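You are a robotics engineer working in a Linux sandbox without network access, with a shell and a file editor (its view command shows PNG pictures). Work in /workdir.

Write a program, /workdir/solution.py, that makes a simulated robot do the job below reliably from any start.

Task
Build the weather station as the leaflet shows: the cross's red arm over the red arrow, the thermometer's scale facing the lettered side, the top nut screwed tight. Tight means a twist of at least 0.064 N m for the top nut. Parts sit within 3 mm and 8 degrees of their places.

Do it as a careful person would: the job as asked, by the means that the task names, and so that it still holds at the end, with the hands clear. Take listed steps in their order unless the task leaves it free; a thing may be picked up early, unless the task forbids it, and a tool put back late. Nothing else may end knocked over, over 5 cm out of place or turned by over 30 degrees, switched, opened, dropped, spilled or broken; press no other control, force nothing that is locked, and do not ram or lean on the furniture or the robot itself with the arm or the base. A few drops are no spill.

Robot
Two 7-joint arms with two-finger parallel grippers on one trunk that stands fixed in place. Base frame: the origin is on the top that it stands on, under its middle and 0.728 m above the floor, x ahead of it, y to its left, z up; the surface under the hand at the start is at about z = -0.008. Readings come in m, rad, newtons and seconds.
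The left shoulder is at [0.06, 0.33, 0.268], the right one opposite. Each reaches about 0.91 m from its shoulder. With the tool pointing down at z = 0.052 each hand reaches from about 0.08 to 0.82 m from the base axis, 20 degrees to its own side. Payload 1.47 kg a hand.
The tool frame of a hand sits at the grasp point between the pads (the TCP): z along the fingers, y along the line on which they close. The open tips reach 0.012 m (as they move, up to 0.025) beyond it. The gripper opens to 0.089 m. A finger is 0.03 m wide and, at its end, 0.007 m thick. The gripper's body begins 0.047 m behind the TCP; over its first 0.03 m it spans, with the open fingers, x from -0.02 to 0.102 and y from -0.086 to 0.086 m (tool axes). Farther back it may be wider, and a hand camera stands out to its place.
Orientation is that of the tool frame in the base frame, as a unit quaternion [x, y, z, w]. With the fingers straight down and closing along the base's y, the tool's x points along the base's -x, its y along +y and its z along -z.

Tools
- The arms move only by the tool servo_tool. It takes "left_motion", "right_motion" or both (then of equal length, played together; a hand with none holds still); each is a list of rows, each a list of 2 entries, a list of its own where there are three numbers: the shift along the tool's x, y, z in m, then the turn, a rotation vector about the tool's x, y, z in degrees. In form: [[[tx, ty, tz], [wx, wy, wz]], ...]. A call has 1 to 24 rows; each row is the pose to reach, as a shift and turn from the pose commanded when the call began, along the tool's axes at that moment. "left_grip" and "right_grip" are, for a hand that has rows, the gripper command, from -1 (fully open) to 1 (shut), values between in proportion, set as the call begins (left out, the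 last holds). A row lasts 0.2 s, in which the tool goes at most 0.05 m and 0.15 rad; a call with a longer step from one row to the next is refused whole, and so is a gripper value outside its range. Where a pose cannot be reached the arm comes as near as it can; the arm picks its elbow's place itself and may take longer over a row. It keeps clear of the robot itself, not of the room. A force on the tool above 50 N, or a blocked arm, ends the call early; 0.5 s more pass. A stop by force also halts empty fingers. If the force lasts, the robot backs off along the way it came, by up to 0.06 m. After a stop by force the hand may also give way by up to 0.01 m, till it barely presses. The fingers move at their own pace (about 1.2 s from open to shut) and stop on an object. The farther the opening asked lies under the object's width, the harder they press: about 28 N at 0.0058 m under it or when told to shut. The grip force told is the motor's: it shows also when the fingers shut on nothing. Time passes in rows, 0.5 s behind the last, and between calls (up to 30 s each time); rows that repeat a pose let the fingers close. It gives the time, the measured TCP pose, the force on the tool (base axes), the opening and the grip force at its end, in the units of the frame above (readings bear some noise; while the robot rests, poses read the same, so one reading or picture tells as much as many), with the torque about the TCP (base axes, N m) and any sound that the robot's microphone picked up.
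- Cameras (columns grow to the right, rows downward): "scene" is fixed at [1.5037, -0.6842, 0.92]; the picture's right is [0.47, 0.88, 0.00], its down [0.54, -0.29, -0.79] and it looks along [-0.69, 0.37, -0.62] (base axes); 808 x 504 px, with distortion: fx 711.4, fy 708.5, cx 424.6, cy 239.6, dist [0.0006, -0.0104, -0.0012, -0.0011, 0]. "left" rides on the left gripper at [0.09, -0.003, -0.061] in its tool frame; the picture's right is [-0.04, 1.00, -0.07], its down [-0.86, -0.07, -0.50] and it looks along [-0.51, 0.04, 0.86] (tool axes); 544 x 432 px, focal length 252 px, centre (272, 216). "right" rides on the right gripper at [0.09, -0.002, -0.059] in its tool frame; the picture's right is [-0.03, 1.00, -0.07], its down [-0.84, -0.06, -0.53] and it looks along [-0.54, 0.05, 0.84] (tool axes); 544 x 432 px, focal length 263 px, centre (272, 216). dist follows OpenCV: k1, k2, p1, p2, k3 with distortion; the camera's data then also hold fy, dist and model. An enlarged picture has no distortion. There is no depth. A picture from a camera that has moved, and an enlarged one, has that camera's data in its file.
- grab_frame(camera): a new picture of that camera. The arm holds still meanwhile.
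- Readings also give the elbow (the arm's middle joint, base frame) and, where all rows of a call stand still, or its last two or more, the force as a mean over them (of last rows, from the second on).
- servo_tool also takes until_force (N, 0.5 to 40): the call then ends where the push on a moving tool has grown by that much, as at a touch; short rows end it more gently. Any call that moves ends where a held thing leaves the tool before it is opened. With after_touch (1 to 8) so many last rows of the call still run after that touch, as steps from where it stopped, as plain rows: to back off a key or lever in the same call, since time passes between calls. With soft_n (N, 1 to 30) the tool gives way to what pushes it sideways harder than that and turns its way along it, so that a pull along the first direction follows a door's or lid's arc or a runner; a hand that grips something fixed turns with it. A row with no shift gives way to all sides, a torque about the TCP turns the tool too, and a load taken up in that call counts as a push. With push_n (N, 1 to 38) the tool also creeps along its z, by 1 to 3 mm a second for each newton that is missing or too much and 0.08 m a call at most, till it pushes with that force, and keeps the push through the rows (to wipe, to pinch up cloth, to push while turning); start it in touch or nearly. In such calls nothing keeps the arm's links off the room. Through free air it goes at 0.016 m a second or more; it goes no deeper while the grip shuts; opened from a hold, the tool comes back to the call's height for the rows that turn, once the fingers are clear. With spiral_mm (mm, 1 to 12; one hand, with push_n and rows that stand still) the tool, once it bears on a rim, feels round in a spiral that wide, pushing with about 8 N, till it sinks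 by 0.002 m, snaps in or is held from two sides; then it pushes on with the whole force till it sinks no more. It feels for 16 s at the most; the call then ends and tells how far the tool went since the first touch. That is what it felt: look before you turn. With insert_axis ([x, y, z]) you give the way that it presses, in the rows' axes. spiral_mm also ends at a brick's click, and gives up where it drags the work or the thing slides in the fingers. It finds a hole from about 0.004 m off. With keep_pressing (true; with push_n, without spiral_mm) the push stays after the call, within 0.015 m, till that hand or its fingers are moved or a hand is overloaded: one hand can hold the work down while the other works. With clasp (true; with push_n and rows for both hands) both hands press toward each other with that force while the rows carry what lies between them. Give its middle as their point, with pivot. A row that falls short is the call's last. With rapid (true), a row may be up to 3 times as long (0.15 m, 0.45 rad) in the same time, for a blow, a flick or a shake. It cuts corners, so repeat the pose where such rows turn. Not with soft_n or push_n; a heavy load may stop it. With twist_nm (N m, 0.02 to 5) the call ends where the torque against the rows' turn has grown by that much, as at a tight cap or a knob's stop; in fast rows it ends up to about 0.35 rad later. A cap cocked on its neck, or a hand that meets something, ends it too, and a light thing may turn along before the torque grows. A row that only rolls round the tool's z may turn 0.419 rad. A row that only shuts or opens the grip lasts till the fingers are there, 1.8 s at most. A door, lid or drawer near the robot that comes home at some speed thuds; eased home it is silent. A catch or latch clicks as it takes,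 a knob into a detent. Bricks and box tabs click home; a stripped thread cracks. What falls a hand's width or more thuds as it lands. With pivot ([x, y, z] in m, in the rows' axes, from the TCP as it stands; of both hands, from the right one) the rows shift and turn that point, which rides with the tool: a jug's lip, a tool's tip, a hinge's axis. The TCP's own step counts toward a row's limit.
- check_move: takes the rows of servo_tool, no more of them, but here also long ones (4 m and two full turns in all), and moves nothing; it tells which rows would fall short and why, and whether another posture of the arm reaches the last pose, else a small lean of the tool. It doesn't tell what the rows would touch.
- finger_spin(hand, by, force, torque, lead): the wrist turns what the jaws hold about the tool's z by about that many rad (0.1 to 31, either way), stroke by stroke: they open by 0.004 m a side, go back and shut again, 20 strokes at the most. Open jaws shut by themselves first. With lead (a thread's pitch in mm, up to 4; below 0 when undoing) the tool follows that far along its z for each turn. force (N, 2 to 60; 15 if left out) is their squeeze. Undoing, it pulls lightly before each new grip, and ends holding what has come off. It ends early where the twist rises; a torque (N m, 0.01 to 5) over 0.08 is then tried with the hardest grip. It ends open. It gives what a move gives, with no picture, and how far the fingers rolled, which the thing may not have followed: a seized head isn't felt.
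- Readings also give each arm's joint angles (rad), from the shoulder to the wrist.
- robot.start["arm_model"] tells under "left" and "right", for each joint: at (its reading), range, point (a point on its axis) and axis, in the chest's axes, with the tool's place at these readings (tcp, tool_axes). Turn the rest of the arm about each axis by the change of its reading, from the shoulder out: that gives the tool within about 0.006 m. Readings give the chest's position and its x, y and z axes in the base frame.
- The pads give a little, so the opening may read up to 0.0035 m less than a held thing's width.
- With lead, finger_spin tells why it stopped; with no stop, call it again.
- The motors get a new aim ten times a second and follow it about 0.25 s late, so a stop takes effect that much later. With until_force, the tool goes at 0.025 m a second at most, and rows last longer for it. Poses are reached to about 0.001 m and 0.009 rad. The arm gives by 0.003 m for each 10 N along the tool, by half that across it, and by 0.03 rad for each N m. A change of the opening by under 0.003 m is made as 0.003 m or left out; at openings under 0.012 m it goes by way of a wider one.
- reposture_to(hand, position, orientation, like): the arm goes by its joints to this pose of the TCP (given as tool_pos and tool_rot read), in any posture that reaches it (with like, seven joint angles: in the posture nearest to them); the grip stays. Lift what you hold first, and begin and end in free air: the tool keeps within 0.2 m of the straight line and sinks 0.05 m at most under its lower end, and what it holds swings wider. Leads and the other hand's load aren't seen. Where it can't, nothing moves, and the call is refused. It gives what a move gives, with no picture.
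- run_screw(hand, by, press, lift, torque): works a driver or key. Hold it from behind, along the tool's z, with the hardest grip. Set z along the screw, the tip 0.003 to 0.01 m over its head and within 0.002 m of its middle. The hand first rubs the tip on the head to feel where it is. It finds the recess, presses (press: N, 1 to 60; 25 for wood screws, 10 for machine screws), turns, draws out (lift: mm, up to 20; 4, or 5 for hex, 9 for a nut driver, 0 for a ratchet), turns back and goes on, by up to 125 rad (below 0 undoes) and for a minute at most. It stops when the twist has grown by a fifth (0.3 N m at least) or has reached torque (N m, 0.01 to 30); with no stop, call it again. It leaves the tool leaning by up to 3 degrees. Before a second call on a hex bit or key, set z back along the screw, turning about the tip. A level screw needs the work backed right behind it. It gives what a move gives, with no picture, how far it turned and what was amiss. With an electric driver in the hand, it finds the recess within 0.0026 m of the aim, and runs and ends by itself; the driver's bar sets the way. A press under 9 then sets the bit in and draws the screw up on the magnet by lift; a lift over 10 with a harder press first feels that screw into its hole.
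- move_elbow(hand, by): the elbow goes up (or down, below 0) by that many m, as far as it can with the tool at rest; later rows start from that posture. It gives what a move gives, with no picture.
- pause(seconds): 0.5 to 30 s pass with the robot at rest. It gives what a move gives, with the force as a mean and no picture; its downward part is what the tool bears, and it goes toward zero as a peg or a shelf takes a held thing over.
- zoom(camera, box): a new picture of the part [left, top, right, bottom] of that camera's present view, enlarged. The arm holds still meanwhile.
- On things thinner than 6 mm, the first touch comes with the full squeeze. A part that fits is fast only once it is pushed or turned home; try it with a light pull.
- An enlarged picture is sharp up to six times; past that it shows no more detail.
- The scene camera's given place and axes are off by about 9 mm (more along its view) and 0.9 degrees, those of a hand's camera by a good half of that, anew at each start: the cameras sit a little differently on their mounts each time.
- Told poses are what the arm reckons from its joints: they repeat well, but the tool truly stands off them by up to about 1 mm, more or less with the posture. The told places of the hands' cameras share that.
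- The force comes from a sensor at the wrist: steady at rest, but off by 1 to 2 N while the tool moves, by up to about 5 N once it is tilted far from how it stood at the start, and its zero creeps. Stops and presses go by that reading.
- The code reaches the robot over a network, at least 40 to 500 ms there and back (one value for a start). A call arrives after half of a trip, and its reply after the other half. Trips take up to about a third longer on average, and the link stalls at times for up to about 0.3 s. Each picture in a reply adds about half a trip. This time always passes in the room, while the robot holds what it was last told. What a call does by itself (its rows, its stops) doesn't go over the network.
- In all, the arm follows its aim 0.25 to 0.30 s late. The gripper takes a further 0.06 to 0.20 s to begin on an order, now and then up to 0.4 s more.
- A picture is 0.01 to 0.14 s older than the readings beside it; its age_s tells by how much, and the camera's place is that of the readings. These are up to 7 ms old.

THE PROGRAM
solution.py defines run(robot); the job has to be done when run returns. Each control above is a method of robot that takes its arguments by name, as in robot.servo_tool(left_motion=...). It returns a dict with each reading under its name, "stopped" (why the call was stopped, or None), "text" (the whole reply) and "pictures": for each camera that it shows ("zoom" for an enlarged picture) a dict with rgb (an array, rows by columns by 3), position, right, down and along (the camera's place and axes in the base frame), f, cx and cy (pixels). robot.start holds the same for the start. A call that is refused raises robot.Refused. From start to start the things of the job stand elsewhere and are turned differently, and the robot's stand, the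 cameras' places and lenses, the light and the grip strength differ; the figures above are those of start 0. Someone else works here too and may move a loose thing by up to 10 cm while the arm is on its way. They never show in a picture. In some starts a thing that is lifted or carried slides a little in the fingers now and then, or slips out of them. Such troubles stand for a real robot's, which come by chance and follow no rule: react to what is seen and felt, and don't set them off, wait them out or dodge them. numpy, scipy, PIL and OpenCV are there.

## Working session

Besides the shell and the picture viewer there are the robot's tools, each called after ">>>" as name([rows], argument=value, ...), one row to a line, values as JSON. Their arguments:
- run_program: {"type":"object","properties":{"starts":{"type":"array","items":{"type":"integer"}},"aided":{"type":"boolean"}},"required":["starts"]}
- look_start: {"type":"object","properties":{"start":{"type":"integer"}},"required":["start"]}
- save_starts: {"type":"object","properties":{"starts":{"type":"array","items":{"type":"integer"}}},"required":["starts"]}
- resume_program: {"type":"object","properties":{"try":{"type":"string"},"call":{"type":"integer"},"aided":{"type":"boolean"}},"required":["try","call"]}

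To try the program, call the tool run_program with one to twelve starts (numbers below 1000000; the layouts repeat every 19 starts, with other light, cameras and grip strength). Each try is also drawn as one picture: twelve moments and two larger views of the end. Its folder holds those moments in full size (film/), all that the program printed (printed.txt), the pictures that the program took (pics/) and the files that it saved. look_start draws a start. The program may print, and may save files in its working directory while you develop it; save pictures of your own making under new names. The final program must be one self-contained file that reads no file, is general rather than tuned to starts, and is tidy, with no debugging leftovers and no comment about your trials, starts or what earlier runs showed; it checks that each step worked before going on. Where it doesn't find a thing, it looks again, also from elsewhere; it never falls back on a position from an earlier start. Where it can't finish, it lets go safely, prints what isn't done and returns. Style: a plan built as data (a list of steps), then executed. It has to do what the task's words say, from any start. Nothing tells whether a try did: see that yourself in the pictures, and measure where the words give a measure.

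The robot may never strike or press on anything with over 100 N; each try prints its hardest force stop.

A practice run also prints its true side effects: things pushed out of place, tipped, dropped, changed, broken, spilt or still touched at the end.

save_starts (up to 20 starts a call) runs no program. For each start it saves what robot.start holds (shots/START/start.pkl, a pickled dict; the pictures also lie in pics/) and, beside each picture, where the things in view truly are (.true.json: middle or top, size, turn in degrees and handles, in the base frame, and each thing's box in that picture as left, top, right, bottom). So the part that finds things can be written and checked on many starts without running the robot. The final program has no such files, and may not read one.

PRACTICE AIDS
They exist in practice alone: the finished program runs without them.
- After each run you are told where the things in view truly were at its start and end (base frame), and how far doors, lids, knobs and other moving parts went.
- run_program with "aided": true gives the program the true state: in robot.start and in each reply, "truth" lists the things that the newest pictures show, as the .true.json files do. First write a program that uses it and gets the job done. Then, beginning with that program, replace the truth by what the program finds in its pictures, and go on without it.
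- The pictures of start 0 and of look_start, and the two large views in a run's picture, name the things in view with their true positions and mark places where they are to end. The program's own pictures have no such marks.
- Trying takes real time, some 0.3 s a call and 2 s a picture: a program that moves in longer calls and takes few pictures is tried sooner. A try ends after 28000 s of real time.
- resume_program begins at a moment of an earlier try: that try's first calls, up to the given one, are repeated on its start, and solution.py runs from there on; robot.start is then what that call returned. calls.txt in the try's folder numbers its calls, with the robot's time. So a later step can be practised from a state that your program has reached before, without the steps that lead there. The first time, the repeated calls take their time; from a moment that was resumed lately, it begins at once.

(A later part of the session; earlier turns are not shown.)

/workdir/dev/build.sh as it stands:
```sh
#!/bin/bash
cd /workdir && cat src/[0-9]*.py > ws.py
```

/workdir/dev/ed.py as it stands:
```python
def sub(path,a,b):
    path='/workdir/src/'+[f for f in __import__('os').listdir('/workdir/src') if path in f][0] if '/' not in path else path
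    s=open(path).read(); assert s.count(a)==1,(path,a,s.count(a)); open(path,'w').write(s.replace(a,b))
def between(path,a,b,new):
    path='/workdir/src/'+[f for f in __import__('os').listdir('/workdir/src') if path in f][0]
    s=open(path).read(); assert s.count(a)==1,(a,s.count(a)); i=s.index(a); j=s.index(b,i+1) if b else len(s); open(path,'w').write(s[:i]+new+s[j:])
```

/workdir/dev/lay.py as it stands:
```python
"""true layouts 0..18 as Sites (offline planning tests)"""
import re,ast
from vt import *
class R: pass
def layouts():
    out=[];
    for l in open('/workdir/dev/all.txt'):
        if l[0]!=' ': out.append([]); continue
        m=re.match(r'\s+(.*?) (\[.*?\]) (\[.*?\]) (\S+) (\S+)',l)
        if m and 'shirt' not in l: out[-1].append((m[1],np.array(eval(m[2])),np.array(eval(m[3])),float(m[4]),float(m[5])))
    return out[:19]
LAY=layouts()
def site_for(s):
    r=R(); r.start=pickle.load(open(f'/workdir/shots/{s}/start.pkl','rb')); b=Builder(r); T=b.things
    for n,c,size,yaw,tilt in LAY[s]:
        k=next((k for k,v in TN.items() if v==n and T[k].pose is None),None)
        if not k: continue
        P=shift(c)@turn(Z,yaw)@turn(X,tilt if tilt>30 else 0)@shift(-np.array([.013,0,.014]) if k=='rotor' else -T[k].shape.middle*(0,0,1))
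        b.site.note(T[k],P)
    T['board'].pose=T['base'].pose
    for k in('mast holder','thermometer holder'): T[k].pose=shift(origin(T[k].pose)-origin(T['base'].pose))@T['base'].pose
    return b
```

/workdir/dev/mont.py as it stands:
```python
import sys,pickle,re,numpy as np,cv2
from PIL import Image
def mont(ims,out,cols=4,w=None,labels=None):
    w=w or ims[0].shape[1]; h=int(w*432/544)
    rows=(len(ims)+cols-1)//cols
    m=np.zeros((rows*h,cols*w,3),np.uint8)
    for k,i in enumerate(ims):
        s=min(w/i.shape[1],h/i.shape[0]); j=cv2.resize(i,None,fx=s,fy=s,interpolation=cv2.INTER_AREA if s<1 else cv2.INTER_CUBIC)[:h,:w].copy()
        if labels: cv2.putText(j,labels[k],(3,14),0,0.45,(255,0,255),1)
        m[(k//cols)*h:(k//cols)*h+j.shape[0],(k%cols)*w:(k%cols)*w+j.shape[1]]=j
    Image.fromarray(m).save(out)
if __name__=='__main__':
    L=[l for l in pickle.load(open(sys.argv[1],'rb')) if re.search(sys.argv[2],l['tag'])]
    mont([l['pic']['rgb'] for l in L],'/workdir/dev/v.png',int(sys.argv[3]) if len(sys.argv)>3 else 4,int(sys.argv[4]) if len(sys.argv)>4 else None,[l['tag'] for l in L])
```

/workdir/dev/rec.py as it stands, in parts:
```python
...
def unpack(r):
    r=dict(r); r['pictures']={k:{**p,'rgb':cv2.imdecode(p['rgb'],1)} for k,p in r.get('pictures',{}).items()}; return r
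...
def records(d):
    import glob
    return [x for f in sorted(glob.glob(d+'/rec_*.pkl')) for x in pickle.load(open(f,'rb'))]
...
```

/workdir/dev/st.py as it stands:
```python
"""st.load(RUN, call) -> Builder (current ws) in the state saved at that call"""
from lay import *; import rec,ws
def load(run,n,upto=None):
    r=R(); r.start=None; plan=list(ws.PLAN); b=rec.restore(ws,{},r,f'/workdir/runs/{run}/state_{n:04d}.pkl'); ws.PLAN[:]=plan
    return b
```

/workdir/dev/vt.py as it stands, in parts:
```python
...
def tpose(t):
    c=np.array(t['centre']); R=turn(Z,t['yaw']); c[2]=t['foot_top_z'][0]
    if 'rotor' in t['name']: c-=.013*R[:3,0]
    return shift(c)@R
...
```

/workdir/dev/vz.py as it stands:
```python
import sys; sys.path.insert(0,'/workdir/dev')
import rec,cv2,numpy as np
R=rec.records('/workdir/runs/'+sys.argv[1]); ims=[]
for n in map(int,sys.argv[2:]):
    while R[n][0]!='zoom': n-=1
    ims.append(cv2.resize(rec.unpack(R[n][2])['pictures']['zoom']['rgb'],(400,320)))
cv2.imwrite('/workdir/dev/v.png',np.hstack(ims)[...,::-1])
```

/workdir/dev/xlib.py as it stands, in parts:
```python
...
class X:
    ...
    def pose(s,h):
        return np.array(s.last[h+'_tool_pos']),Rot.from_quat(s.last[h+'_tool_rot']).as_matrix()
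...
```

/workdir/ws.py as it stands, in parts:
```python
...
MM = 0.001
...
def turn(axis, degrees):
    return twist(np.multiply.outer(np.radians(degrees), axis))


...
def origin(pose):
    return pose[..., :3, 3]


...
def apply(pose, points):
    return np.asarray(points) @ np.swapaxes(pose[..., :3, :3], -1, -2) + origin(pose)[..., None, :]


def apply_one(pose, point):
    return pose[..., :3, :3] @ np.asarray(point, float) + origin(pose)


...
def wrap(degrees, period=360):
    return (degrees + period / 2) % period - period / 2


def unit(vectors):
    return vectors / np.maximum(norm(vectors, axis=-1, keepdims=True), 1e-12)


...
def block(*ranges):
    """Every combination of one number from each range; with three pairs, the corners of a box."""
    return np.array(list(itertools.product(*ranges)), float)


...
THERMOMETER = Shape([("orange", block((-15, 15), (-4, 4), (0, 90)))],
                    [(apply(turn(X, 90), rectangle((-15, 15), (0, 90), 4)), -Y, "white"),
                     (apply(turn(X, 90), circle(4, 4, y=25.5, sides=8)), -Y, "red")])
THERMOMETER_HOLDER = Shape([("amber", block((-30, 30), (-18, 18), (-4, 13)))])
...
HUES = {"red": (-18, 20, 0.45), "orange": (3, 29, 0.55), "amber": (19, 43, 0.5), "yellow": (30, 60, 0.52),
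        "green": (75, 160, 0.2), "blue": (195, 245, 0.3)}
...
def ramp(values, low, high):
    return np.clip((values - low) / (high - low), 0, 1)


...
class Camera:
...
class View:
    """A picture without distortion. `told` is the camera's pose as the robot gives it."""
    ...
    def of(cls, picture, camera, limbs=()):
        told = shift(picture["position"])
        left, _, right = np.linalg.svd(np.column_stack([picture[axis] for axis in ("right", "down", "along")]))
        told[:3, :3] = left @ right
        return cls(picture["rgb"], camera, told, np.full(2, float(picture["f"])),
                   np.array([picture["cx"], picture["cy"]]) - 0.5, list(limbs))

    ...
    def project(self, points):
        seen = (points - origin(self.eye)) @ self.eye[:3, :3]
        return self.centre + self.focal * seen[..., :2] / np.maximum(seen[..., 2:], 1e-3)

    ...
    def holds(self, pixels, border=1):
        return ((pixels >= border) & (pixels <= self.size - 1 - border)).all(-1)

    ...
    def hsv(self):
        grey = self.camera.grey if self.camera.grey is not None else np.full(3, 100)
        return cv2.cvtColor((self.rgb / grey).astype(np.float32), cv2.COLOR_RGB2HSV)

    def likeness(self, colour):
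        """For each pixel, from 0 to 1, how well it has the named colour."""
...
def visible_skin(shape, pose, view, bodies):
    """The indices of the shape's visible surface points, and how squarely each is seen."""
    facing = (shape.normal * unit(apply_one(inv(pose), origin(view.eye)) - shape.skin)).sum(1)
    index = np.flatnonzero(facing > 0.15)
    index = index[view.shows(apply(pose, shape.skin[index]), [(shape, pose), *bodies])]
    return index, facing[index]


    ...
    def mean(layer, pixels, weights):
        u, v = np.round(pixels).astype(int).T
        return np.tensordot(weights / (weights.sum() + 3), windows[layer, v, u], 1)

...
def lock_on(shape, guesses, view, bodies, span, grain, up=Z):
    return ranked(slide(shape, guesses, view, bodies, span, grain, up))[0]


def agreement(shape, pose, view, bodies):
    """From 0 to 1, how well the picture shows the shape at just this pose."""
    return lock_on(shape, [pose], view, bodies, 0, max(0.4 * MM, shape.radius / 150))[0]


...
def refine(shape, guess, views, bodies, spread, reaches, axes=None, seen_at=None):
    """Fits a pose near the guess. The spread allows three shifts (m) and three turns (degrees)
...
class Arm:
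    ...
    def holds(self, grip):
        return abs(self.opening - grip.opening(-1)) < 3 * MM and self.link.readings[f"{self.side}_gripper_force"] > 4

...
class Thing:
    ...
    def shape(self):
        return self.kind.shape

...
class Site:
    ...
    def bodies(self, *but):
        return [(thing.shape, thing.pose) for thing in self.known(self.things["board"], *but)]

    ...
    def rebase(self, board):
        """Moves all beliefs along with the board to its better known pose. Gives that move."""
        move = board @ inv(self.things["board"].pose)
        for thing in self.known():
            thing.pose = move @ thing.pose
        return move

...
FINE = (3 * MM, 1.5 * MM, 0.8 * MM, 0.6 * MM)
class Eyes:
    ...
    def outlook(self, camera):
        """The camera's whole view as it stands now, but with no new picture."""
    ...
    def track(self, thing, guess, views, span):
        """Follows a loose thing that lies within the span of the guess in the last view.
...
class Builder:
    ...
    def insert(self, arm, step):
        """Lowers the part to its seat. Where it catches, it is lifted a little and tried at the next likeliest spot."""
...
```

```bash
cd /workdir && dev/py vz.py 025_start209 1167 1182 1216 && cat src/30_vision.py
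```

```text
# ---------------------------------------------------------------------------
# Seeing: colours propose a place, a shape's outline locks on, its edges are fitted.
# A "body" is a (shape, pose) pair.
# ---------------------------------------------------------------------------

# Hue range in degrees and least saturation, with the work board taken as neutral grey.
HUES = {"red": (-18, 20, 0.45), "orange": (3, 29, 0.55), "amber": (19, 43, 0.5), "yellow": (30, 60, 0.52),
        "green": (75, 160, 0.2), "blue": (195, 245, 0.3)}
MATT_SHARE = 0.6    # so much of a surface shows its colour at least; the rest may shine
DIRECTIONS = 8


def ramp(values, low, high):
    return np.clip((values - low) / (high - low), 0, 1)


def ranked(items):
    """The items by their first entry, a score; best first."""
    return sorted(items, key=lambda item: -item[0])


@dataclass
class Camera:
    name: str
    picture: dict
    correction: np.ndarray = field(default_factory=lambda: np.eye(4))
    grey: np.ndarray = None


@dataclass
class View:
    """A picture without distortion. `told` is the camera's pose as the robot gives it."""
    rgb: np.ndarray
    camera: Camera
    told: np.ndarray
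    focal: np.ndarray
    centre: np.ndarray
    limbs: list = field(default_factory=list)

    @classmethod
    def of(cls, picture, camera, limbs=()):
        told = shift(picture["position"])
        left, _, right = np.linalg.svd(np.column_stack([picture[axis] for axis in ("right", "down", "along")]))
        told[:3, :3] = left @ right
        return cls(picture["rgb"], camera, told, np.full(2, float(picture["f"])),
                   np.array([picture["cx"], picture["cy"]]) - 0.5, list(limbs))

    @property
    def eye(self):
        return self.told @ self.camera.correction

    @property
    def size(self):
        return np.array(self.rgb.shape[1::-1])

    def project(self, points):
        seen = (points - origin(self.eye)) @ self.eye[:3, :3]
        return self.centre + self.focal * seen[..., :2] / np.maximum(seen[..., 2:], 1e-3)

    def lands(self, pixels, height, up=Z):
        """Where the rays through pixels meet the plane at this height."""
        eye = self.eye
        rays = (pixels - self.centre) / self.focal @ eye[:3, :2].T + eye[:3, 2]
        return origin(eye) + rays * (height - origin(eye) @ up) / (rays @ up)[..., None]

    def grain(self, point):
        """The metres that one pixel covers at a point."""
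        return max((point - origin(self.eye)) @ self.eye[:3, 2], 0.02) / self.focal[0]

    def holds(self, pixels, border=1):
        return ((pixels >= border) & (pixels <= self.size - 1 - border)).all(-1)

    def shows(self, points, bodies, border=1):
        seen = self.holds(self.project(points), border)
        for shape, pose in bodies:
            seen[seen] = ~shape.hides(pose, origin(self.eye), points[seen])
        for shape, pose in self.limbs:
            seen[seen] = ~shape.hides(pose, origin(self.eye), points[seen], 0.7 * MM)
        return seen

    def patch(self, points, border, grain):
        """The part round some points, no finer than the grain, with a border in metres."""
        pixels, own = self.project(points), self.grain(points.mean(0))
        low = np.clip(np.floor(pixels.min(0) - border / own), 0, self.size - 16).astype(int)
        high = np.clip(np.ceil(pixels.max(0) + border / own), low + 16, self.size).astype(int)
        size = np.maximum(np.round((high - low) * min(own / grain, 1)), 4).astype(int)
        rgb = cv2.resize(self.rgb[low[1]:high[1], low[0]:high[0]].astype(np.float32), tuple(size),
                         interpolation=cv2.INTER_AREA)
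        scale = size / (high - low)
        return replace(self, rgb=rgb, focal=self.focal * scale, centre=(self.centre - low + 0.5) * scale - 0.5)

    @cached_property
    def tone(self):
        return np.log(self.rgb.astype(np.float32) + 25)

    @cached_property
    def hsv(self):
        grey = self.camera.grey if self.camera.grey is not None else np.full(3, 100)
        return cv2.cvtColor((self.rgb / grey).astype(np.float32), cv2.COLOR_RGB2HSV)

    def likeness(self, colour):
        """For each pixel, from 0 to 1, how well it has the named colour."""
        if colour == "striped":
            tone = cv2.GaussianBlur(self.tone[..., 0], (0, 0), 0.7)
            return ramp(cv2.morphologyEx(tone, cv2.MORPH_BLACKHAT, np.ones((5, 5))), 0.04, 0.12)
        hue, saturation, value = np.moveaxis(self.hsv, -1, 0)
        if colour == "black":
            return ramp(value, 0.72, 0.5) * ramp(saturation * value, 0.25, 0.15)
        if colour == "white":
            return ramp(value, 0.8, 1.2) * ramp(saturation, 0.35, 0.2)
        low, high, vivid = HUES[colour]
        off = abs(wrap(hue - (low + high) / 2)) - (high - low) / 2
        return ramp(off, 4, -3) * ramp(saturation, vivid - 0.1, vivid + 0.08) * ramp(value, 0.15, 0.3)

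    @cached_property
    def contours(self):
        """For each direction a map of the edges across it, then for each a map of the dark lines."""
        tone = cv2.GaussianBlur(self.tone, (0, 0), 0.6)
        du, dv = (cv2.Sobel(tone, -1, i, 1 - i, scale=1 / 8) for i in (1, 0))
        duu, duv, dvv = (cv2.Sobel(tone[..., 0], -1, i, 2 - i, scale=1 / 4) for i in (2, 1, 0))
        angles = np.arange(DIRECTIONS) * np.pi / DIRECTIONS
        turns = np.column_stack([np.cos(angles), np.sin(angles)]).astype(np.float32)
        edges = np.array([norm(c * du + s * dv, axis=-1) for c, s in turns])
        lines = np.array([c * c * duu + 2 * c * s * duv + s * s * dvv for c, s in turns])
        maps = [ramp(layers - 1.5 * abs(np.roll(layers, DIRECTIONS // 2, 0)), 0.005, full)
                for layers, full in ((edges, 0.06), (lines, 0.04))]
        return np.array([cv2.GaussianBlur(0.7 * cv2.dilate(layer, np.ones((3, 3))) + 0.3 * layer, (0, 0), 0.6)
                         for layer in np.concatenate(maps)])


def meeting_point(views, points):
    """Where the lines of sight meet that go from each view through its own one of the points."""
    sights = unit(points - [origin(view.eye) for view in views])
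    across = 1.01 * np.eye(3) - sights[:, None] * sights[..., None]
    return np.linalg.solve(across.sum(0), np.einsum("vij,vj->i", across, points))


def outline(shape, pose, view, bodies):
    """The shape's visible edge points: their indices, their pixels and the edges' normals there."""
    sight = unit(apply_one(inv(pose), origin(view.eye)) - shape.edge)
    left, right = (shape.left * sight).sum(1), (shape.right * sight).sum(1)
    facing = np.where(shape.kind == CURVE, left * right < 0, np.maximum(left, right) > 0.1)
    index = np.flatnonzero(facing & (abs((shape.along * sight).sum(1)) < 0.96))
    index = index[view.shows(apply(pose, shape.edge[index]), bodies if shape.clear else [(shape, pose), *bodies])]
    pixels = view.project(apply(pose, shape.edge[index]))
    along = unit(view.project(apply(pose, shape.edge[index] + shape.along[index] * 1e-4)) - pixels)
    return index, pixels, along[:, ::-1] * (1, -1)


def visible_skin(shape, pose, view, bodies):
    """The indices of the shape's visible surface points, and how squarely each is seen."""
    facing = (shape.normal * unit(apply_one(inv(pose), origin(view.eye)) - shape.skin)).sum(1)
    index = np.flatnonzero(facing > 0.15)
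    index = index[view.shows(apply(pose, shape.skin[index]), [(shape, pose), *bodies])]
    return index, facing[index]


def slide(shape, guesses, view, bodies, span, grain, up=Z):
    """Slides each guessed pose over the picture by up to the span, at its height. Gives its best (score, pose)."""
    patch = view.patch(apply(np.array(guesses), shape.corners).reshape(-1, 3), span + 6 * grain, grain)
    steps = round(span / patch.grain(apply_one(guesses[0], shape.middle)))
    colours = sorted(set(shape.colour) - {""})
    layers = np.concatenate([patch.contours] + [patch.likeness(colour)[None] for colour in colours])
    windows = np.lib.stride_tricks.sliding_window_view(
        np.pad(layers, ((0, 0), (steps, steps), (steps, steps))), (2 * steps + 1,) * 2, (1, 2))

    def mean(layer, pixels, weights):
        u, v = np.round(pixels).astype(int).T
        return np.tensordot(weights / (weights.sum() + 3), windows[layer, v, u], 1)

    found = []
    for pose in guesses:
        index, pixels, normals = outline(shape, pose, patch, bodies)
        direction = np.round(heading(normals) * DIRECTIONS / 180).astype(int) % DIRECTIONS
        rarity = np.sqrt(len(index) / DIRECTIONS / np.bincount(direction)[direction])
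        score = mean(direction + DIRECTIONS * (shape.kind[index] == LINE), pixels, rarity)
        if colours:
            index, facing = visible_skin(shape, pose, patch, bodies)
            pixels = patch.project(apply(pose, shape.skin[index]))
            shares = [np.minimum(mean(2 * DIRECTIONS + i, pixels[own], facing[own]) / MATT_SHARE, 1)
                      for i, colour in enumerate(colours) if facing[own := shape.colour[index] == colour].sum() > 3]
            score = np.sqrt(score * np.mean(shares or [0], axis=0))
        v, u = np.unravel_index(score.argmax(), score.shape)
        middle = apply_one(pose, shape.middle)
        moved = patch.lands(patch.project(middle) + (u - steps, v - steps), middle @ up, up)
        found.append((float(score.max()), shift(moved - middle) @ pose))
    return found


def lock_on(shape, guesses, view, bodies, span, grain, up=Z):
    return ranked(slide(shape, guesses, view, bodies, span, grain, up))[0]


def agreement(shape, pose, view, bodies):
    """From 0 to 1, how well the picture shows the shape at just this pose."""
    return lock_on(shape, [pose], view, bodies, 0, max(0.4 * MM, shape.radius / 150))[0]


def match_edges(shape, pose, view, bodies, reach):
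    """Looks across each visible edge, up to the reach, for its counterpart in the picture."""
    patch = view.patch(apply(pose, shape.corners), 3 * reach, reach / 5)
    grain = patch.grain(apply_one(pose, shape.middle))
    index, pixels, normals = outline(shape, pose, patch, bodies)
    if len(index) < 6:
        return None
    steps = max(round(2 * reach / grain), 3)
    offsets = np.arange(-steps - 5, steps + 6) / 2
    across = pixels[:, None] + normals[:, None] * offsets[:, None]
    profile = 0
    for side in (-1, 0, 1):
        spots = (across + side * normals[:, None, ::-1] * (1, -1)).astype(np.float32)
        profile = profile + cv2.remap(patch.tone, spots, None, cv2.INTER_LINEAR, borderMode=cv2.BORDER_REPLICATE) / 3
    edge = norm(gaussian_filter1d(profile, 1.6, axis=1, order=1), axis=2)
    line = 2 * gaussian_filter1d(profile[..., 0], 2.2, axis=1, order=2)
    response = np.where((shape.kind[index] == LINE)[:, None], line, edge)
    before, here, after = response[:, 4:-6], response[:, 5:-5], response[:, 6:-4]
    peaks = np.where((here > before) & (here >= after) & (here > 0), here, 0)
    best = (np.sqrt(peaks) * np.exp(-0.8 * (offsets[5:-5] / offsets[-6]) ** 2)).argmax(1)
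    before, here, after, peak = (a[np.arange(len(index)), best] for a in (before, here, after, peaks))
    offset = offsets[5 + best] + np.clip(0.25 * (before - after) / np.minimum(before - 2 * here + after, -1e-9), -1, 1)
    weight = ramp(peak, 0.003, 0.02) * patch.holds(pixels, steps / 2 + 2)
    return patch, shape.edge[index], pixels + normals * offset[:, None], normals * grain, weight


def fit(shape, views, place, count, bodies, reaches, trust=15, poses=None):
    """Finds the numbers x, each of unit spread, for which place(x, view) lays the shape on its edges.
    A view weighs as much as `trust` edge points. The poses tell where each view shows the shape."""
    x = np.zeros(count)
    poses = [place(x, view) for view in views] if poses is None else poses
    for reach in reaches:
        matches = [(view, match) for view, pose in zip(views, poses)
                   if (match := match_edges(shape, pose, view, bodies, reach))]
        if not matches:
            break

        def misses(trial):
            return np.concatenate([((patch.project(apply(place(trial, view), points)) - pixels) * normals).sum(1)
                                   for view, (patch, points, pixels, normals, _) in matches])

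        noise = np.concatenate([np.maximum(0.12 * MM, 0.5 * norm(match[3], axis=1)) for _, match in matches])
        weights = np.concatenate([match[4] * min(1, trust / len(match[4])) for _, match in matches]) / noise ** 2
        miss = misses(x)
        slopes = np.column_stack([(misses(x + 1e-3 * step) - miss) / 1e-3 for step in np.eye(count)])
        step = np.zeros(count)
        for scale in (3, 0.6, 0.4, 0.25, 0.15, 0.15):
            robust = weights / (1 + ((miss + slopes @ step) / np.maximum(scale * reach, noise)) ** 2)
            step = -np.linalg.solve(slopes.T * robust @ slopes + np.eye(count), slopes.T * robust @ miss + x)
        x = x + step
        poses = [place(x, view) for view in views]
    return x


def refine(shape, guess, views, bodies, spread, reaches, axes=None, seen_at=None):
    """Fits a pose near the guess. The spread allows three shifts (m) and three turns (degrees)
    along and about the given axes, else those of the base frame through the shape's middle."""
    axes = shift(apply_one(guess, shape.middle)) if axes is None else axes
    spread = np.append(spread[:3], np.radians(spread[3:]))
    within = inv(axes) @ guess

    def place(x, _=None):
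        return axes @ nudge(x * spread) @ within

    return place(fit(shape, views, place, 6, bodies, reaches, poses=seen_at))


def blobs(view, colour, radius, height, centre, extent):
    """Points at this height, within the extent of the centre, that show a spot of the colour; best first."""
    pitch = max(2 * MM, radius / 6)
    line = np.arange(-extent, extent, pitch)
    grid = np.dstack([*np.meshgrid(line + centre[0], line + centre[1]), np.full((len(line),) * 2, height)])
    grain = view.grain(np.append(centre[:2], height))
    patch = view.patch(grid[::4, ::4].reshape(-1, 3), 0.02, 0.6 * MM if colour == "striped" else max(grain, MM))
    likeness = cv2.blur(patch.likeness(colour), (3, 3))
    plan = cv2.remap(likeness, patch.project(grid).astype(np.float32), None, cv2.INTER_LINEAR)
    spots = cv2.GaussianBlur(plan, (0, 0), 0.6 * radius / pitch) - 0.6 * cv2.GaussianBlur(plan, (0, 0), 2 * radius / pitch)
    peaks = (spots == maximum_filter(spots, round(2 * radius / pitch))) & (spots > 0.03)
    return grid[peaks][np.argsort(-spots[peaks])]
```

View /workdir/dev/v.png

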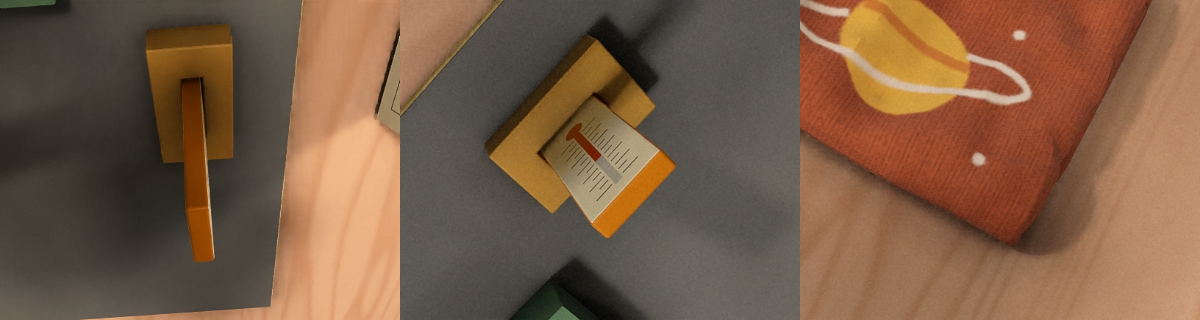

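```bash
cd /workdir && cat dev/vt.py | head -40; cat > dev/m2.py <<'E'
from st import *
def view_at(b,run,n):
    R=rec.records('/workdir/runs/'+run); r=rec.unpack(R[n][2]); b.link.readings.update(r); cam=[c for c in [b.eyes.scene]+[a.camera for a in b.arms] if c.name==R[n][1]['camera']][0]
    return View.of(r['pictures']['zoom'],cam,b.eyes.outlook(cam).limbs)
if __name__=='__main__':
  b=load('025_start209',1168); th=b.things['thermometer']
  for n in (1167,1182,1250):
    v=view_at(b,'025_start209',n); b.site.rebase([a for a in b.arms if a.camera is v.camera][0].board)
    for P in (th.pose,th.pose@turn(Z,180)):
      idx,f=visible_skin(th.shape,P,v,b.site.bodies(th)); px=np.round(v.project(apply(P,th.shape.skin[idx]))).astype(int)
      print(n,v.camera.name,v.camera.grey,round(agreement(th.shape,P,v,b.site.bodies(th)),2),round(b.eyes.track(th,P,[v],.025)[0],2))
      for c in set(th.shape.colour[idx]):
        o=th.shape.colour[idx]==c; print('   ',c,o.sum(),f[o].sum().round(1),np.median(v.hsv[px[o,1],px[o,0]],axis=0).round(2),v.likeness(c)[px[o,1],px[o,0]].mean().round(2))
E
dev/py m2.py
```

```text
import sys,pickle,time; sys.path.insert(0,'/workdir'); sys.path.insert(0,'/workdir/dev')
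from ws import *
np.set_printoptions(suppress=True,linewidth=200)
from PIL import Image
from mont import mont
def pano(rec):
    cam=Camera('scene',rec['start']['pictures']['scene']); w=View.of(cam.picture,cam)
    out=replace(w,rgb=np.zeros((*w.size[::-1]*3,3),np.uint8),focal=w.focal*3,centre=(w.centre+.5)*3-.5)
    for b,p in rec['tiles']:
        t=View.of(p,cam); s=out.focal[0]/t.focal[0]; o=out.centre-s*t.centre
        cv2.warpAffine(t.rgb,np.array([[s,0,o[0]],[0,s,o[1]]]),tuple(out.size),out.rgb,cv2.INTER_LINEAR,cv2.BORDER_TRANSPARENT)
    return out
def truth(rec,name):
    return [t for t in rec['start']['truth'] if name in t['name']]
def draw(shape,pose,view,bodies=(),size=300,border=.01):
    p=view.patch(apply(pose,shape.corners),border,1e-5); s=size/max(p.size)
    im=cv2.resize(p.rgb.astype(np.uint8),None,fx=s,fy=s,interpolation=cv2.INTER_CUBIC)
    for u in outline(shape,pose,p,bodies)[1]:
        u=(u+.5)*s-.5; cv2.circle(im,(int(u[0]*16),int(u[1]*16)),10,(255,0,255),-1,cv2.LINE_AA,4)
    return im
SH={'mast':MAST,'direction cross':CROSS,'spacer':SPACER,'wind vane':VANE,'wind cup rotor':ROTOR,'rain tube':TUBE,'rain funnel':FUNNEL,'thermometer':THERMOMETER,'top nut':NUT}
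def tpose(t):
    c=np.array(t['centre']); R=turn(Z,t['yaw']); c[2]=t['foot_top_z'][0]
    if 'rotor' in t['name']: c-=.013*R[:3,0]
    return shift(c)@R
def grey_of(v,T):
    i,_=visible_skin(BOARD,T,v,[(BASE,T)]); i=i[BOARD.normal[i,2]>.9]
    u=np.round(v.project(apply(T,BOARD.skin[i]))).astype(int); return np.median(v.rgb[u[:,1],u[:,0]],0)
TN={'mast':'mast','cross':'direction cross','vane':'wind vane','rotor':'wind cup rotor','tube':'rain tube','funnel':'rain funnel','thermometer':'thermometer','nut':'top nut','lower spacer':'spacer','upper spacer':'spacer','leaflet':'leaflet','base':'weather station base'}
1167 right [99.5 89.  77. ] 0.68 0.68
    orange 40 25.1 [30.58  1.    1.19] 0.35
1167 right [99.5 89.  77. ] 0.68 0.68
    orange 37 22.9 [30.7   0.99  1.18] 0.37
1182 left [110.  105.5  96. ] 0.34 0.43
    red 30 10.1 [37.66  0.59  0.85] 0.0
    orange 12 10.7 [33.39  0.82  1.77] 0.03
    white 215 81.0 [39.36  0.39  1.21] 0.4
1182 left [110.  105.5  96. ] 0.29 0.38
    orange 114 49.0 [38.81  0.42  1.22] 0.13
1250 left [110.  105.5  96. ] 0.34 0.45
    red 30 9.8 [38.59  0.55  0.81] 0.0
    orange 12 10.8 [33.45  0.6   1.67] 0.02
    white 215 78.9 [40.46  0.4   1.17] 0.39
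1250 left [110.  105.5  96. ] 0.29 0.4
    orange 114 48.1 [40.54  0.43  1.17] 0.13
```

>>> save_starts(starts=[300,301,302,303,304,305,306,307,308,309,310,311,312,313,314,315,316,317,318,319])

```text
shots/300: start.pkl, pics/000_scene.true.json, pics/000_right.true.json, pics/000_left.true.json
shots/301: start.pkl, pics/000_scene.true.json, pics/000_right.true.json, pics/000_left.true.json
shots/302: start.pkl, pics/000_scene.true.json, pics/000_right.true.json, pics/000_left.true.json
shots/303: start.pkl, pics/000_scene.true.json, pics/000_right.true.json, pics/000_left.true.json
shots/304: start.pkl, pics/000_scene.true.json, pics/000_right.true.json, pics/000_left.true.json
shots/305: start.pkl, pics/000_scene.true.json, pics/000_right.true.json, pics/000_left.true.json
shots/306: start.pkl, pics/000_scene.true.json, pics/000_right.true.json, pics/000_left.true.json
shots/307: start.pkl, pics/000_scene.true.json, pics/000_right.true.json, pics/000_left.true.json
shots/308: start.pkl, pics/000_scene.true.json, pics/000_right.true.json, pics/000_left.true.json
shots/309: start.pkl, pics/000_scene.true.json, pics/000_right.true.json, pics/000_left.true.json
shots/310: start.pkl, pics/000_scene.true.json, pics/000_right.true.json, pics/000_left.true.json
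shots/311: start.pkl, pics/000_scene.true.json, pics/000_right.true.json, pics/000_left.true.json
shots/312: start.pkl, pics/000_scene.true.json, pics/000_right.true.json, pics/000_left.true.json
shots/313: start.pkl, pics/000_scene.true.json, pics/000_right.true.json, pics/000_left.true.json
shots/314: start.pkl, pics/000_scene.true.json, pics/000_right.true.json, pics/000_left.true.json
shots/315: start.pkl, pics/000_scene.true.json, pics/000_right.true.json, pics/000_left.true.json
shots/316: start.pkl, pics/000_scene.true.json, pics/000_right.true.json, pics/000_left.true.json
shots/317: start.pkl, pics/000_scene.true.json, pics/000_right.true.json, pics/000_left.true.json
shots/318: start.pkl, pics/000_scene.true.json, pics/000_right.true.json, pics/000_left.true.json
shots/319: start.pkl, pics/000_scene.true.json, pics/000_right.true.json, pics/000_left.true.json
```

```bash
cd /workdir && cat dev/cs.py | cut -c1-220; cat dev/sv.py | cut -c1-220; ls runs/*/cases.pkl 2>/dev/null | wc -l
```

```text
"""case store: python cs.py RUN... extracts tracker cases into runs/RUN/cases_*.pkl ; load(runs, regex) gives them for the current ws.py"""
import sys,re,glob,pickle,os; sys.path.insert(0,'/workdir/dev'); sys.path.insert(0,'/workdir')
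import numpy as np,cv2
def extract(run):
    import rp
    ws,C,b=rp.cases(run); out=[]; memo={}
    for c in C:
        vs=[]
        for v in c['views']:
            if id(v.rgb) not in memo: memo[id(v.rgb)]=cv2.imencode('.png',v.rgb,[cv2.IMWRITE_PNG_COMPRESSION,1])[1]
            vs.append(dict(png=memo[id(v.rgb)],cam=(v.camera.name,v.camera.correction,v.camera.grey),told=v.told,focal=v.focal,centre=v.centre,
               limbs=[(s.balls if hasattr(s,'balls') else round(2*abs(s.corners[0,1]),3),p) for s,p in v.limbs]))
        out.append({**{k:v for k,v in c.items() if k not in('shape','bodies')},'views':vs})
    for f in glob.glob(f'/workdir/runs/{run}/cases_*.pkl'): os.remove(f)
    for i in range(0,len(out),60): pickle.dump(out[i:i+60],open(f'/workdir/runs/{run}/cases_{i:03d}.pkl','wb'))
def load(runs,regex):
    import ws
    K={**ws.FIXTURES,**ws.PARTS}; SH={n:k.shape for n,k in K.items()}; SH.update({n+' holder':k.holder for n,k in K.items() if k.holder})
    for f in sorted(g for r in runs.split(',') for g in glob.glob(f'/workdir/runs/{r}/cases_*.pkl')):
        for c in pickle.load(open(f,'rb')):
            if re.search(regex,c['tag']):
                c['views']=[ws.View(cv2.imdecode(v['png'],1),ws.Camera(v['cam'][0],None,*v['cam'][1:]),v['told'],v['focal'],v['centre'],[(ws.gripper_shape(s) if np.ndim(s)==0 else ws.Balls(s),p) for s,p in v['limbs']]) f
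                c['shape']=SH[c['name']]; c['bodies']=[(SH[n],p) for n,p in c['poses'].items() if p is not None and n not in('board',c['name'])] if c['kind']!='load' else []
                c['label']=c['run'].replace('_start','s')+' '+c['tag']
                yield c
def site_of(c):
    import ws
    s=ws.Site([])
    for n,p in c['poses'].items():
        if n not in s.things: s.things[n]=ws.Thing(n,ws.Kind(s.things[n[:-7]].kind.holder),fitted=True)
        s.things[n].pose=p
    e=ws.Eyes.__new__(ws.Eyes); e.site=s
    return s,e
if __name__=='__main__':
    for r in sys.argv[1:]:
        for d in sorted(glob.glob('/workdir/runs/'+r)): extract(os.path.basename(d))
"""survey test on the 010 panoramas and recorded runs"""
import sys,glob; from lay import *
import rec
def sources(pats):
    for pat in pats:
        for d in sorted(glob.glob('/workdir/runs/'+pat)):
            tag=d.split('/')[-1].replace('_start','s')
            if tag.startswith('010'):
                r=pickle.load(open(d+'/survey.pkl','rb')); yield tag,r['start'],[p for _,p in r['tiles']],r['scene']['truth']+r['start']['truth']; continue
            Rr=pickle.load(open(d+'/rec_000.pkl','rb')); z=[rec.unpack(x[2]) for x in Rr if x[0]=='zoom'][:9]
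            yield tag,rec.unpack(Rr[0][2]),[x['pictures']['zoom'] for x in z],[t for x in Rr[:30] if not isinstance(x[2],str) for t in x[2].get('truth',[])]
def setup(start,tiles,T):
    r=R(); r.start=start; b=Builder(r); v=pano(dict(start=start,tiles=[(0,t) for t in tiles]))
    f=b.site.search(b.things['base'],v,np.array([.45,0,0]),.7)
    b.things['base'].pose=b.things['board'].pose=levelled(f[0][1]); b.site.rebase(b.eyes.calibrate([v],BASE+BOARD,(.009,.9),(.02,2)))
    tb=[t for t in T if t['name']==TN['base']]; off=np.array(tb[0]['centre'])-b.things['base'].middle if tb else 0
    return b,v,off,f[0][0]
if __name__=='__main__':
  for tag,start,tiles,T in sources(sys.argv[1].split(',')):
    t0=time.time(); b,v,off,sc=setup(start,tiles,T); o=[f'base{sc:.2f}']
    for th in list(b.things.values()):
        if th.pose is None and (len(sys.argv)<3 or th.name in sys.argv[2:]):
            f=b.site.search(th,v,origin(b.site.base)-BASE_HEIGHT*Z,.65)
            def good(p): return any(norm((apply_one(p,th.shape.middle)+off-t['centre'])[:2])<(.035 if th.name in('leaflet','rotor') else .02) for t in T if t['name']==TN[th.name])
            o.append(th.name[:3]+' '.join(f'{s:.2f}'[1:]+('' if good(p) else 'X') for s,p in f[:2]))
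            if f and good(f[0][1]):
                b.note(th,f[0][1])
                if th.name=='thermometer': o[-1]+='/%d'%b.eyes.scale_side(th,v)
                if th.name=='leaflet':
                    t=[t for t in T if t['name']=='leaflet'][0]; o[-1]+=str(((apply_one(th.pose,th.shape.middle*Z)+off-t['centre'])*1e3).round().astype(int))
    print(tag,*o,f'{time.time()-t0:.0f}s')
0
```

```bash
cd /workdir && cat > dev/col.py <<'E'
"""colour statistics of the things over all recorded runs (close views, at the program's own final track poses)"""
from st import *
import glob,collections
out=collections.defaultdict(list); seen=set()
for d in sorted(glob.glob('/workdir/runs/*/rec_000.pkl'))[::-1]:
    run=d.split('/')[3]; s=run.split('start')[1]
    states=sorted(glob.glob(f'/workdir/runs/{run}/state_*.pkl'))
    if s in seen or len(states)<8: continue
    seen.add(s); Rr=rec.records('/workdir/runs/'+run); S=[(int(f[-8:-4]),pickle.load(open(f,'rb'))) for f in states]
    cams=S[-1][1]['cams']
    for n,(nm,kw,r) in enumerate(Rr):
        if nm!='zoom' or kw['camera']=='scene' or cams[kw['camera']][1] is None or 'truth' not in r: continue
        v=None
        for t in r['truth']:
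            if t['name'] not in SH or t['tilt']>2: continue
            sh=SH[t['name']]; P=tpose(t)
            if v is None: v=View.of(rec.unpack(r)['pictures']['zoom'],Camera(kw['camera'],None,*cams[kw['camera']]))
            if not v.holds(v.project(apply(P,sh.corners))).all() or r[kw['camera']+'_gripper_force']>4 or norm(np.array(r[kw['camera']+'_tool_pos'])-t['centre'])<.07 or norm(v.project(np.array(t['centre']))/v.size-.5)>.15: continue
            idx,f=visible_skin(sh,P,v,[]); idx=idx[(f>.3)&((sh.skin[idx,2]>.035)|(t['name']!='thermometer'))]; px=np.round(v.project(apply(P,sh.skin[idx]))).astype(int)
            for c in set(sh.colour[idx])-{''}:
                o=sh.colour[idx]==c
                if o.sum()>7:
                    h=v.hsv[px[o,1],px[o,0]].copy(); h[:,0]=wrap(h[:,0]-120)+120
                    out[t['name'],c].append((s,run,n,*np.median(h,0),v.likeness(c)[px[o,1],px[o,0]].mean()))
pickle.dump(dict(out),open('col.pkl','wb'))
print(len(seen),'starts')
for k,L in sorted(out.items()):
    A=np.array([np.median([x[3:] for x in L if x[0]==s],0) for s in {x[0] for x in L}]); q=np.percentile(A,(0,10,50,90,100),axis=0).T
    print(k,len(A),'h',q[0].round(),'s',q[1].round(2),'v',q[2].round(2),'like',q[3][:3].round(2))
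E
time dev/py col.py
```

```text
Traceback (most recent call last):
  File "/workdir/dev/col.py", line 18, in <module>
    if not v.holds(v.project(apply(P,sh.corners))).all() or r[kw['camera']+'_gripper_force']>4 or norm(np.array(r[kw['camera']+'_tool_pos'])-t['centre'])<.07 or norm(v.project(np.array(t['centre']))/v.size-.5)>.15: continue
                                                            ~^^^^^^^^^^^^^^^^^^^^^^^^^^^^^^^
KeyError: 'right_gripper_force'

real	0m0.995s
user	0m0.860s
sys	0m0.160s
```

```bash
cd /workdir && python - <<'E'
s=open('dev/col.py').read()
s=s.replace("        if nm!='zoom' or","        if not isinstance(r,str): cur.update(r)\n        if nm!='zoom' or").replace("r[kw['camera']+","cur[kw['camera']+").replace("seen=set()","seen=set(); cur={}")
open('dev/col.py','w').write(s)
E
time dev/py col.py
```

```text
29 starts
('direction cross', np.str_('red')) 29 h [-8. -1.  5. 12. 16.] s [0.27 0.51 0.67 0.77 0.86] v [0.99 1.23 1.66 1.93 2.19] like [0.38 0.52 0.69]
('direction cross', np.str_('white')) 29 h [16. 23. 35. 40. 47.] s [0.05 0.06 0.1  0.14 0.16] v [0.87 1.37 1.55 1.95 2.06] like [0.41 0.57 0.65]
('rain funnel', np.str_('blue')) 25 h [126. 213. 220. 225. 227.] s [0.5  0.55 0.61 0.68 0.7 ] v [0.39 0.5  0.73 0.94 1.12] like [0.52 0.63 0.88]
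('spacer', np.str_('black')) 28 h [12. 27. 34. 47. 55.] s [0.12 0.16 0.2  0.34 0.49] v [0.24 0.36 0.43 0.57 0.77] like [0.3  0.56 0.63]
('thermometer', np.str_('orange')) 24 h [12. 15. 20. 28. 31.] s [0.69 0.73 0.8  0.95 0.97] v [0.75 0.91 1.21 1.8  2.03] like [0.33 0.72 0.93]
('thermometer', np.str_('white')) 9 h [20. 27. 35. 41. 43.] s [0.07 0.18 0.23 0.29 0.29] v [1.14 1.38 1.52 1.82 2.09] like [0.35 0.4  0.67]
('top nut', np.str_('blue')) 27 h [211. 214. 218. 224. 227.] s [0.27 0.45 0.61 0.66 0.68] v [0.82 0.89 1.22 1.53 1.58] like [0.57 0.79 0.93]
('wind cup rotor', np.str_('yellow')) 23 h [34. 37. 42. 46. 49.] s [0.64 0.67 0.76 0.85 0.93] v [0.67 0.82 1.18 1.44 1.81] like [0.55 0.69 0.87]
('wind vane', np.str_('red')) 28 h [-8. -5.  2. 12. 16.] s [0.55 0.57 0.68 0.79 0.89] v [0.8  1.07 1.32 1.62 2.13] like [0.45 0.72 0.85]
real	0m33.911s
user	0m27.064s
sys	0m1.881s
```

```bash
cd /workdir && cat > /tmp/e.py <<'E'
import sys; sys.path.insert(0,'/workdir/dev')
from ed import *
between('30_','HUES = {','MATT_SHARE =','''HUES = {"red": (-18, 24, 0.45), "orange": (3, 39, 0.55), "amber": (16, 49, 0.5), "yellow": (27, 60, 0.52),
        "green": (75, 160, 0.2), "blue": (195, 245, 0.3)}
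''')
sub('30_','''        low, high, vivid = HUES''','''        if colour == "cream":
            return ramp(value, 0.6, 0.9) * ramp(saturation, 0.6, 0.45)
        low, high, vivid = HUES''')
sub('20_','-Y, "white"),','-Y, "cream"),')
E
python /tmp/e.py; bash dev/build.sh; cat > dev/sc.py <<'E'
"""scale/back features over all recorded views of the thermometer"""
from st import *
import glob,os
if not os.path.exists('sc.pkl'):
  seen=set(); cur={}; C=[]
  for d in sorted(glob.glob('/workdir/runs/*/rec_000.pkl'))[::-1]:
    run=d.split('/')[3]; s=run.split('start')[1]; states=sorted(glob.glob(f'/workdir/runs/{run}/state_*.pkl'))
    if s in seen or len(states)<8: continue
    seen.add(s); cams=pickle.load(open(states[-1],'rb'))['cams']
    for n,(nm,kw,r) in enumerate(rec.records('/workdir/runs/'+run)):
        if not isinstance(r,str): cur.update(r)
        if nm!='zoom' or cams[kw['camera']][1] is None or 'truth' not in r or cur.get(kw['camera']+'_gripper_force',0)>4: continue
        for t in r['truth']:
            if t['name']=='thermometer' and t['tilt']<4:
                v=View.of(rec.unpack(r)['pictures']['zoom'],Camera(kw['camera'],None,*cams[kw['camera']]))
                if norm(v.project(np.array(t['centre']))/v.size-.5)<.15 and norm(origin(v.eye)-t['centre'])>.17 and n>14: C.append((f'{s}:{n}',v,tpose(t)))
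  pickle.dump(C,open('sc.pkl','wb'))
C=pickle.load(open('sc.pkl','rb')); rows=[]; ims=[]
for tag,v,P in C:
    sh=THERMOMETER; B=[(THERMOMETER_HOLDER,P)]; sc,P=lock_on(sh,[P],v,B,.012,.0007); P=refine(sh,P,[v],B,(.003,.003,.0005,1,1,3),FINE); sc=agreement(sh,P,v,B)
    f=unit(apply_one(inv(P),origin(v.eye))-sh.middle)[1]
    if abs(f)<.25: rows.append((tag,v.camera.name[0],0,sc,0,0,0)); continue
    face=block(np.arange(-11,11.1,.5),[4*np.sign(f)],np.arange(19,85,.5))*MM
    px=v.project(apply(P,face)).reshape(45,-1,2).astype(np.float32); g=lambda a:cv2.remap(a,px,None,cv2.INTER_LINEAR)
    tone=g(v.tone)[...,1]; tex=abs(cv2.GaussianBlur(tone,(0,0),1)-cv2.GaussianBlur(tone,(0,0),6)).mean()
    rows.append((tag,v.camera.name[0],-np.sign(f),sc,np.median(g(v.hsv)[...,1]),tex,abs(f)))
    if f<0: ims.append(g(v.rgb).transpose(1,0,2)[::-1])
for side in(1,-1,0):
    A=np.array([r[3:] for r in rows if r[2]==side]); print(side,len(A)); print(np.percentile(A,(0,3,10,50,90,97,100),axis=0).T.round(3))
print([(r[0],r[1],r[2],round(r[3],2)) for r in rows if r[3]<.7])
cv2.imwrite('v.png',cv2.resize(np.hstack(ims[::max(1,len(ims)//12)][:12]),None,fx=2,fy=2)[...,::-1])
E
time dev/py sc.py
```

```text
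1 25
[[0.784 0.819 0.862 0.96  0.966 0.967 0.967]
 [0.077 0.1   0.181 0.256 0.311 0.316 0.317]
 [0.068 0.069 0.083 0.113 0.13  0.144 0.149]
 [0.269 0.278 0.319 0.521 0.642 0.69  0.695]]
-1 44
[[0.267 0.501 0.707 0.911 0.954 0.963 0.966]
 [0.164 0.419 0.716 0.901 0.99  0.997 0.997]
 [0.005 0.005 0.006 0.011 0.039 0.079 0.087]
 [0.251 0.273 0.281 0.462 0.68  0.728 0.749]]
0 104
[[0.248 0.822 0.898 0.943 0.963 0.966 0.967]
 [0.    0.    0.    0.    0.    0.    0.   ]
 [0.    0.    0.    0.    0.    0.    0.   ]
 [0.    0.    0.    0.    0.    0.    0.   ]]
[('213:421', 's', np.float64(-1.0), 0.45), ('201:375', 'l', 0, 0.25), ('4:367', 's', np.float64(-1.0), 0.27), ('18:147', 'l', np.float64(-1.0), 0.63), ('16:155', 'l', np.float64(-1.0), 0.66), ('16:404', 's', np.float64(-1.0), 0.66)]
real	0m25.641s
user	0m24.123s
sys	0m0.989s
```

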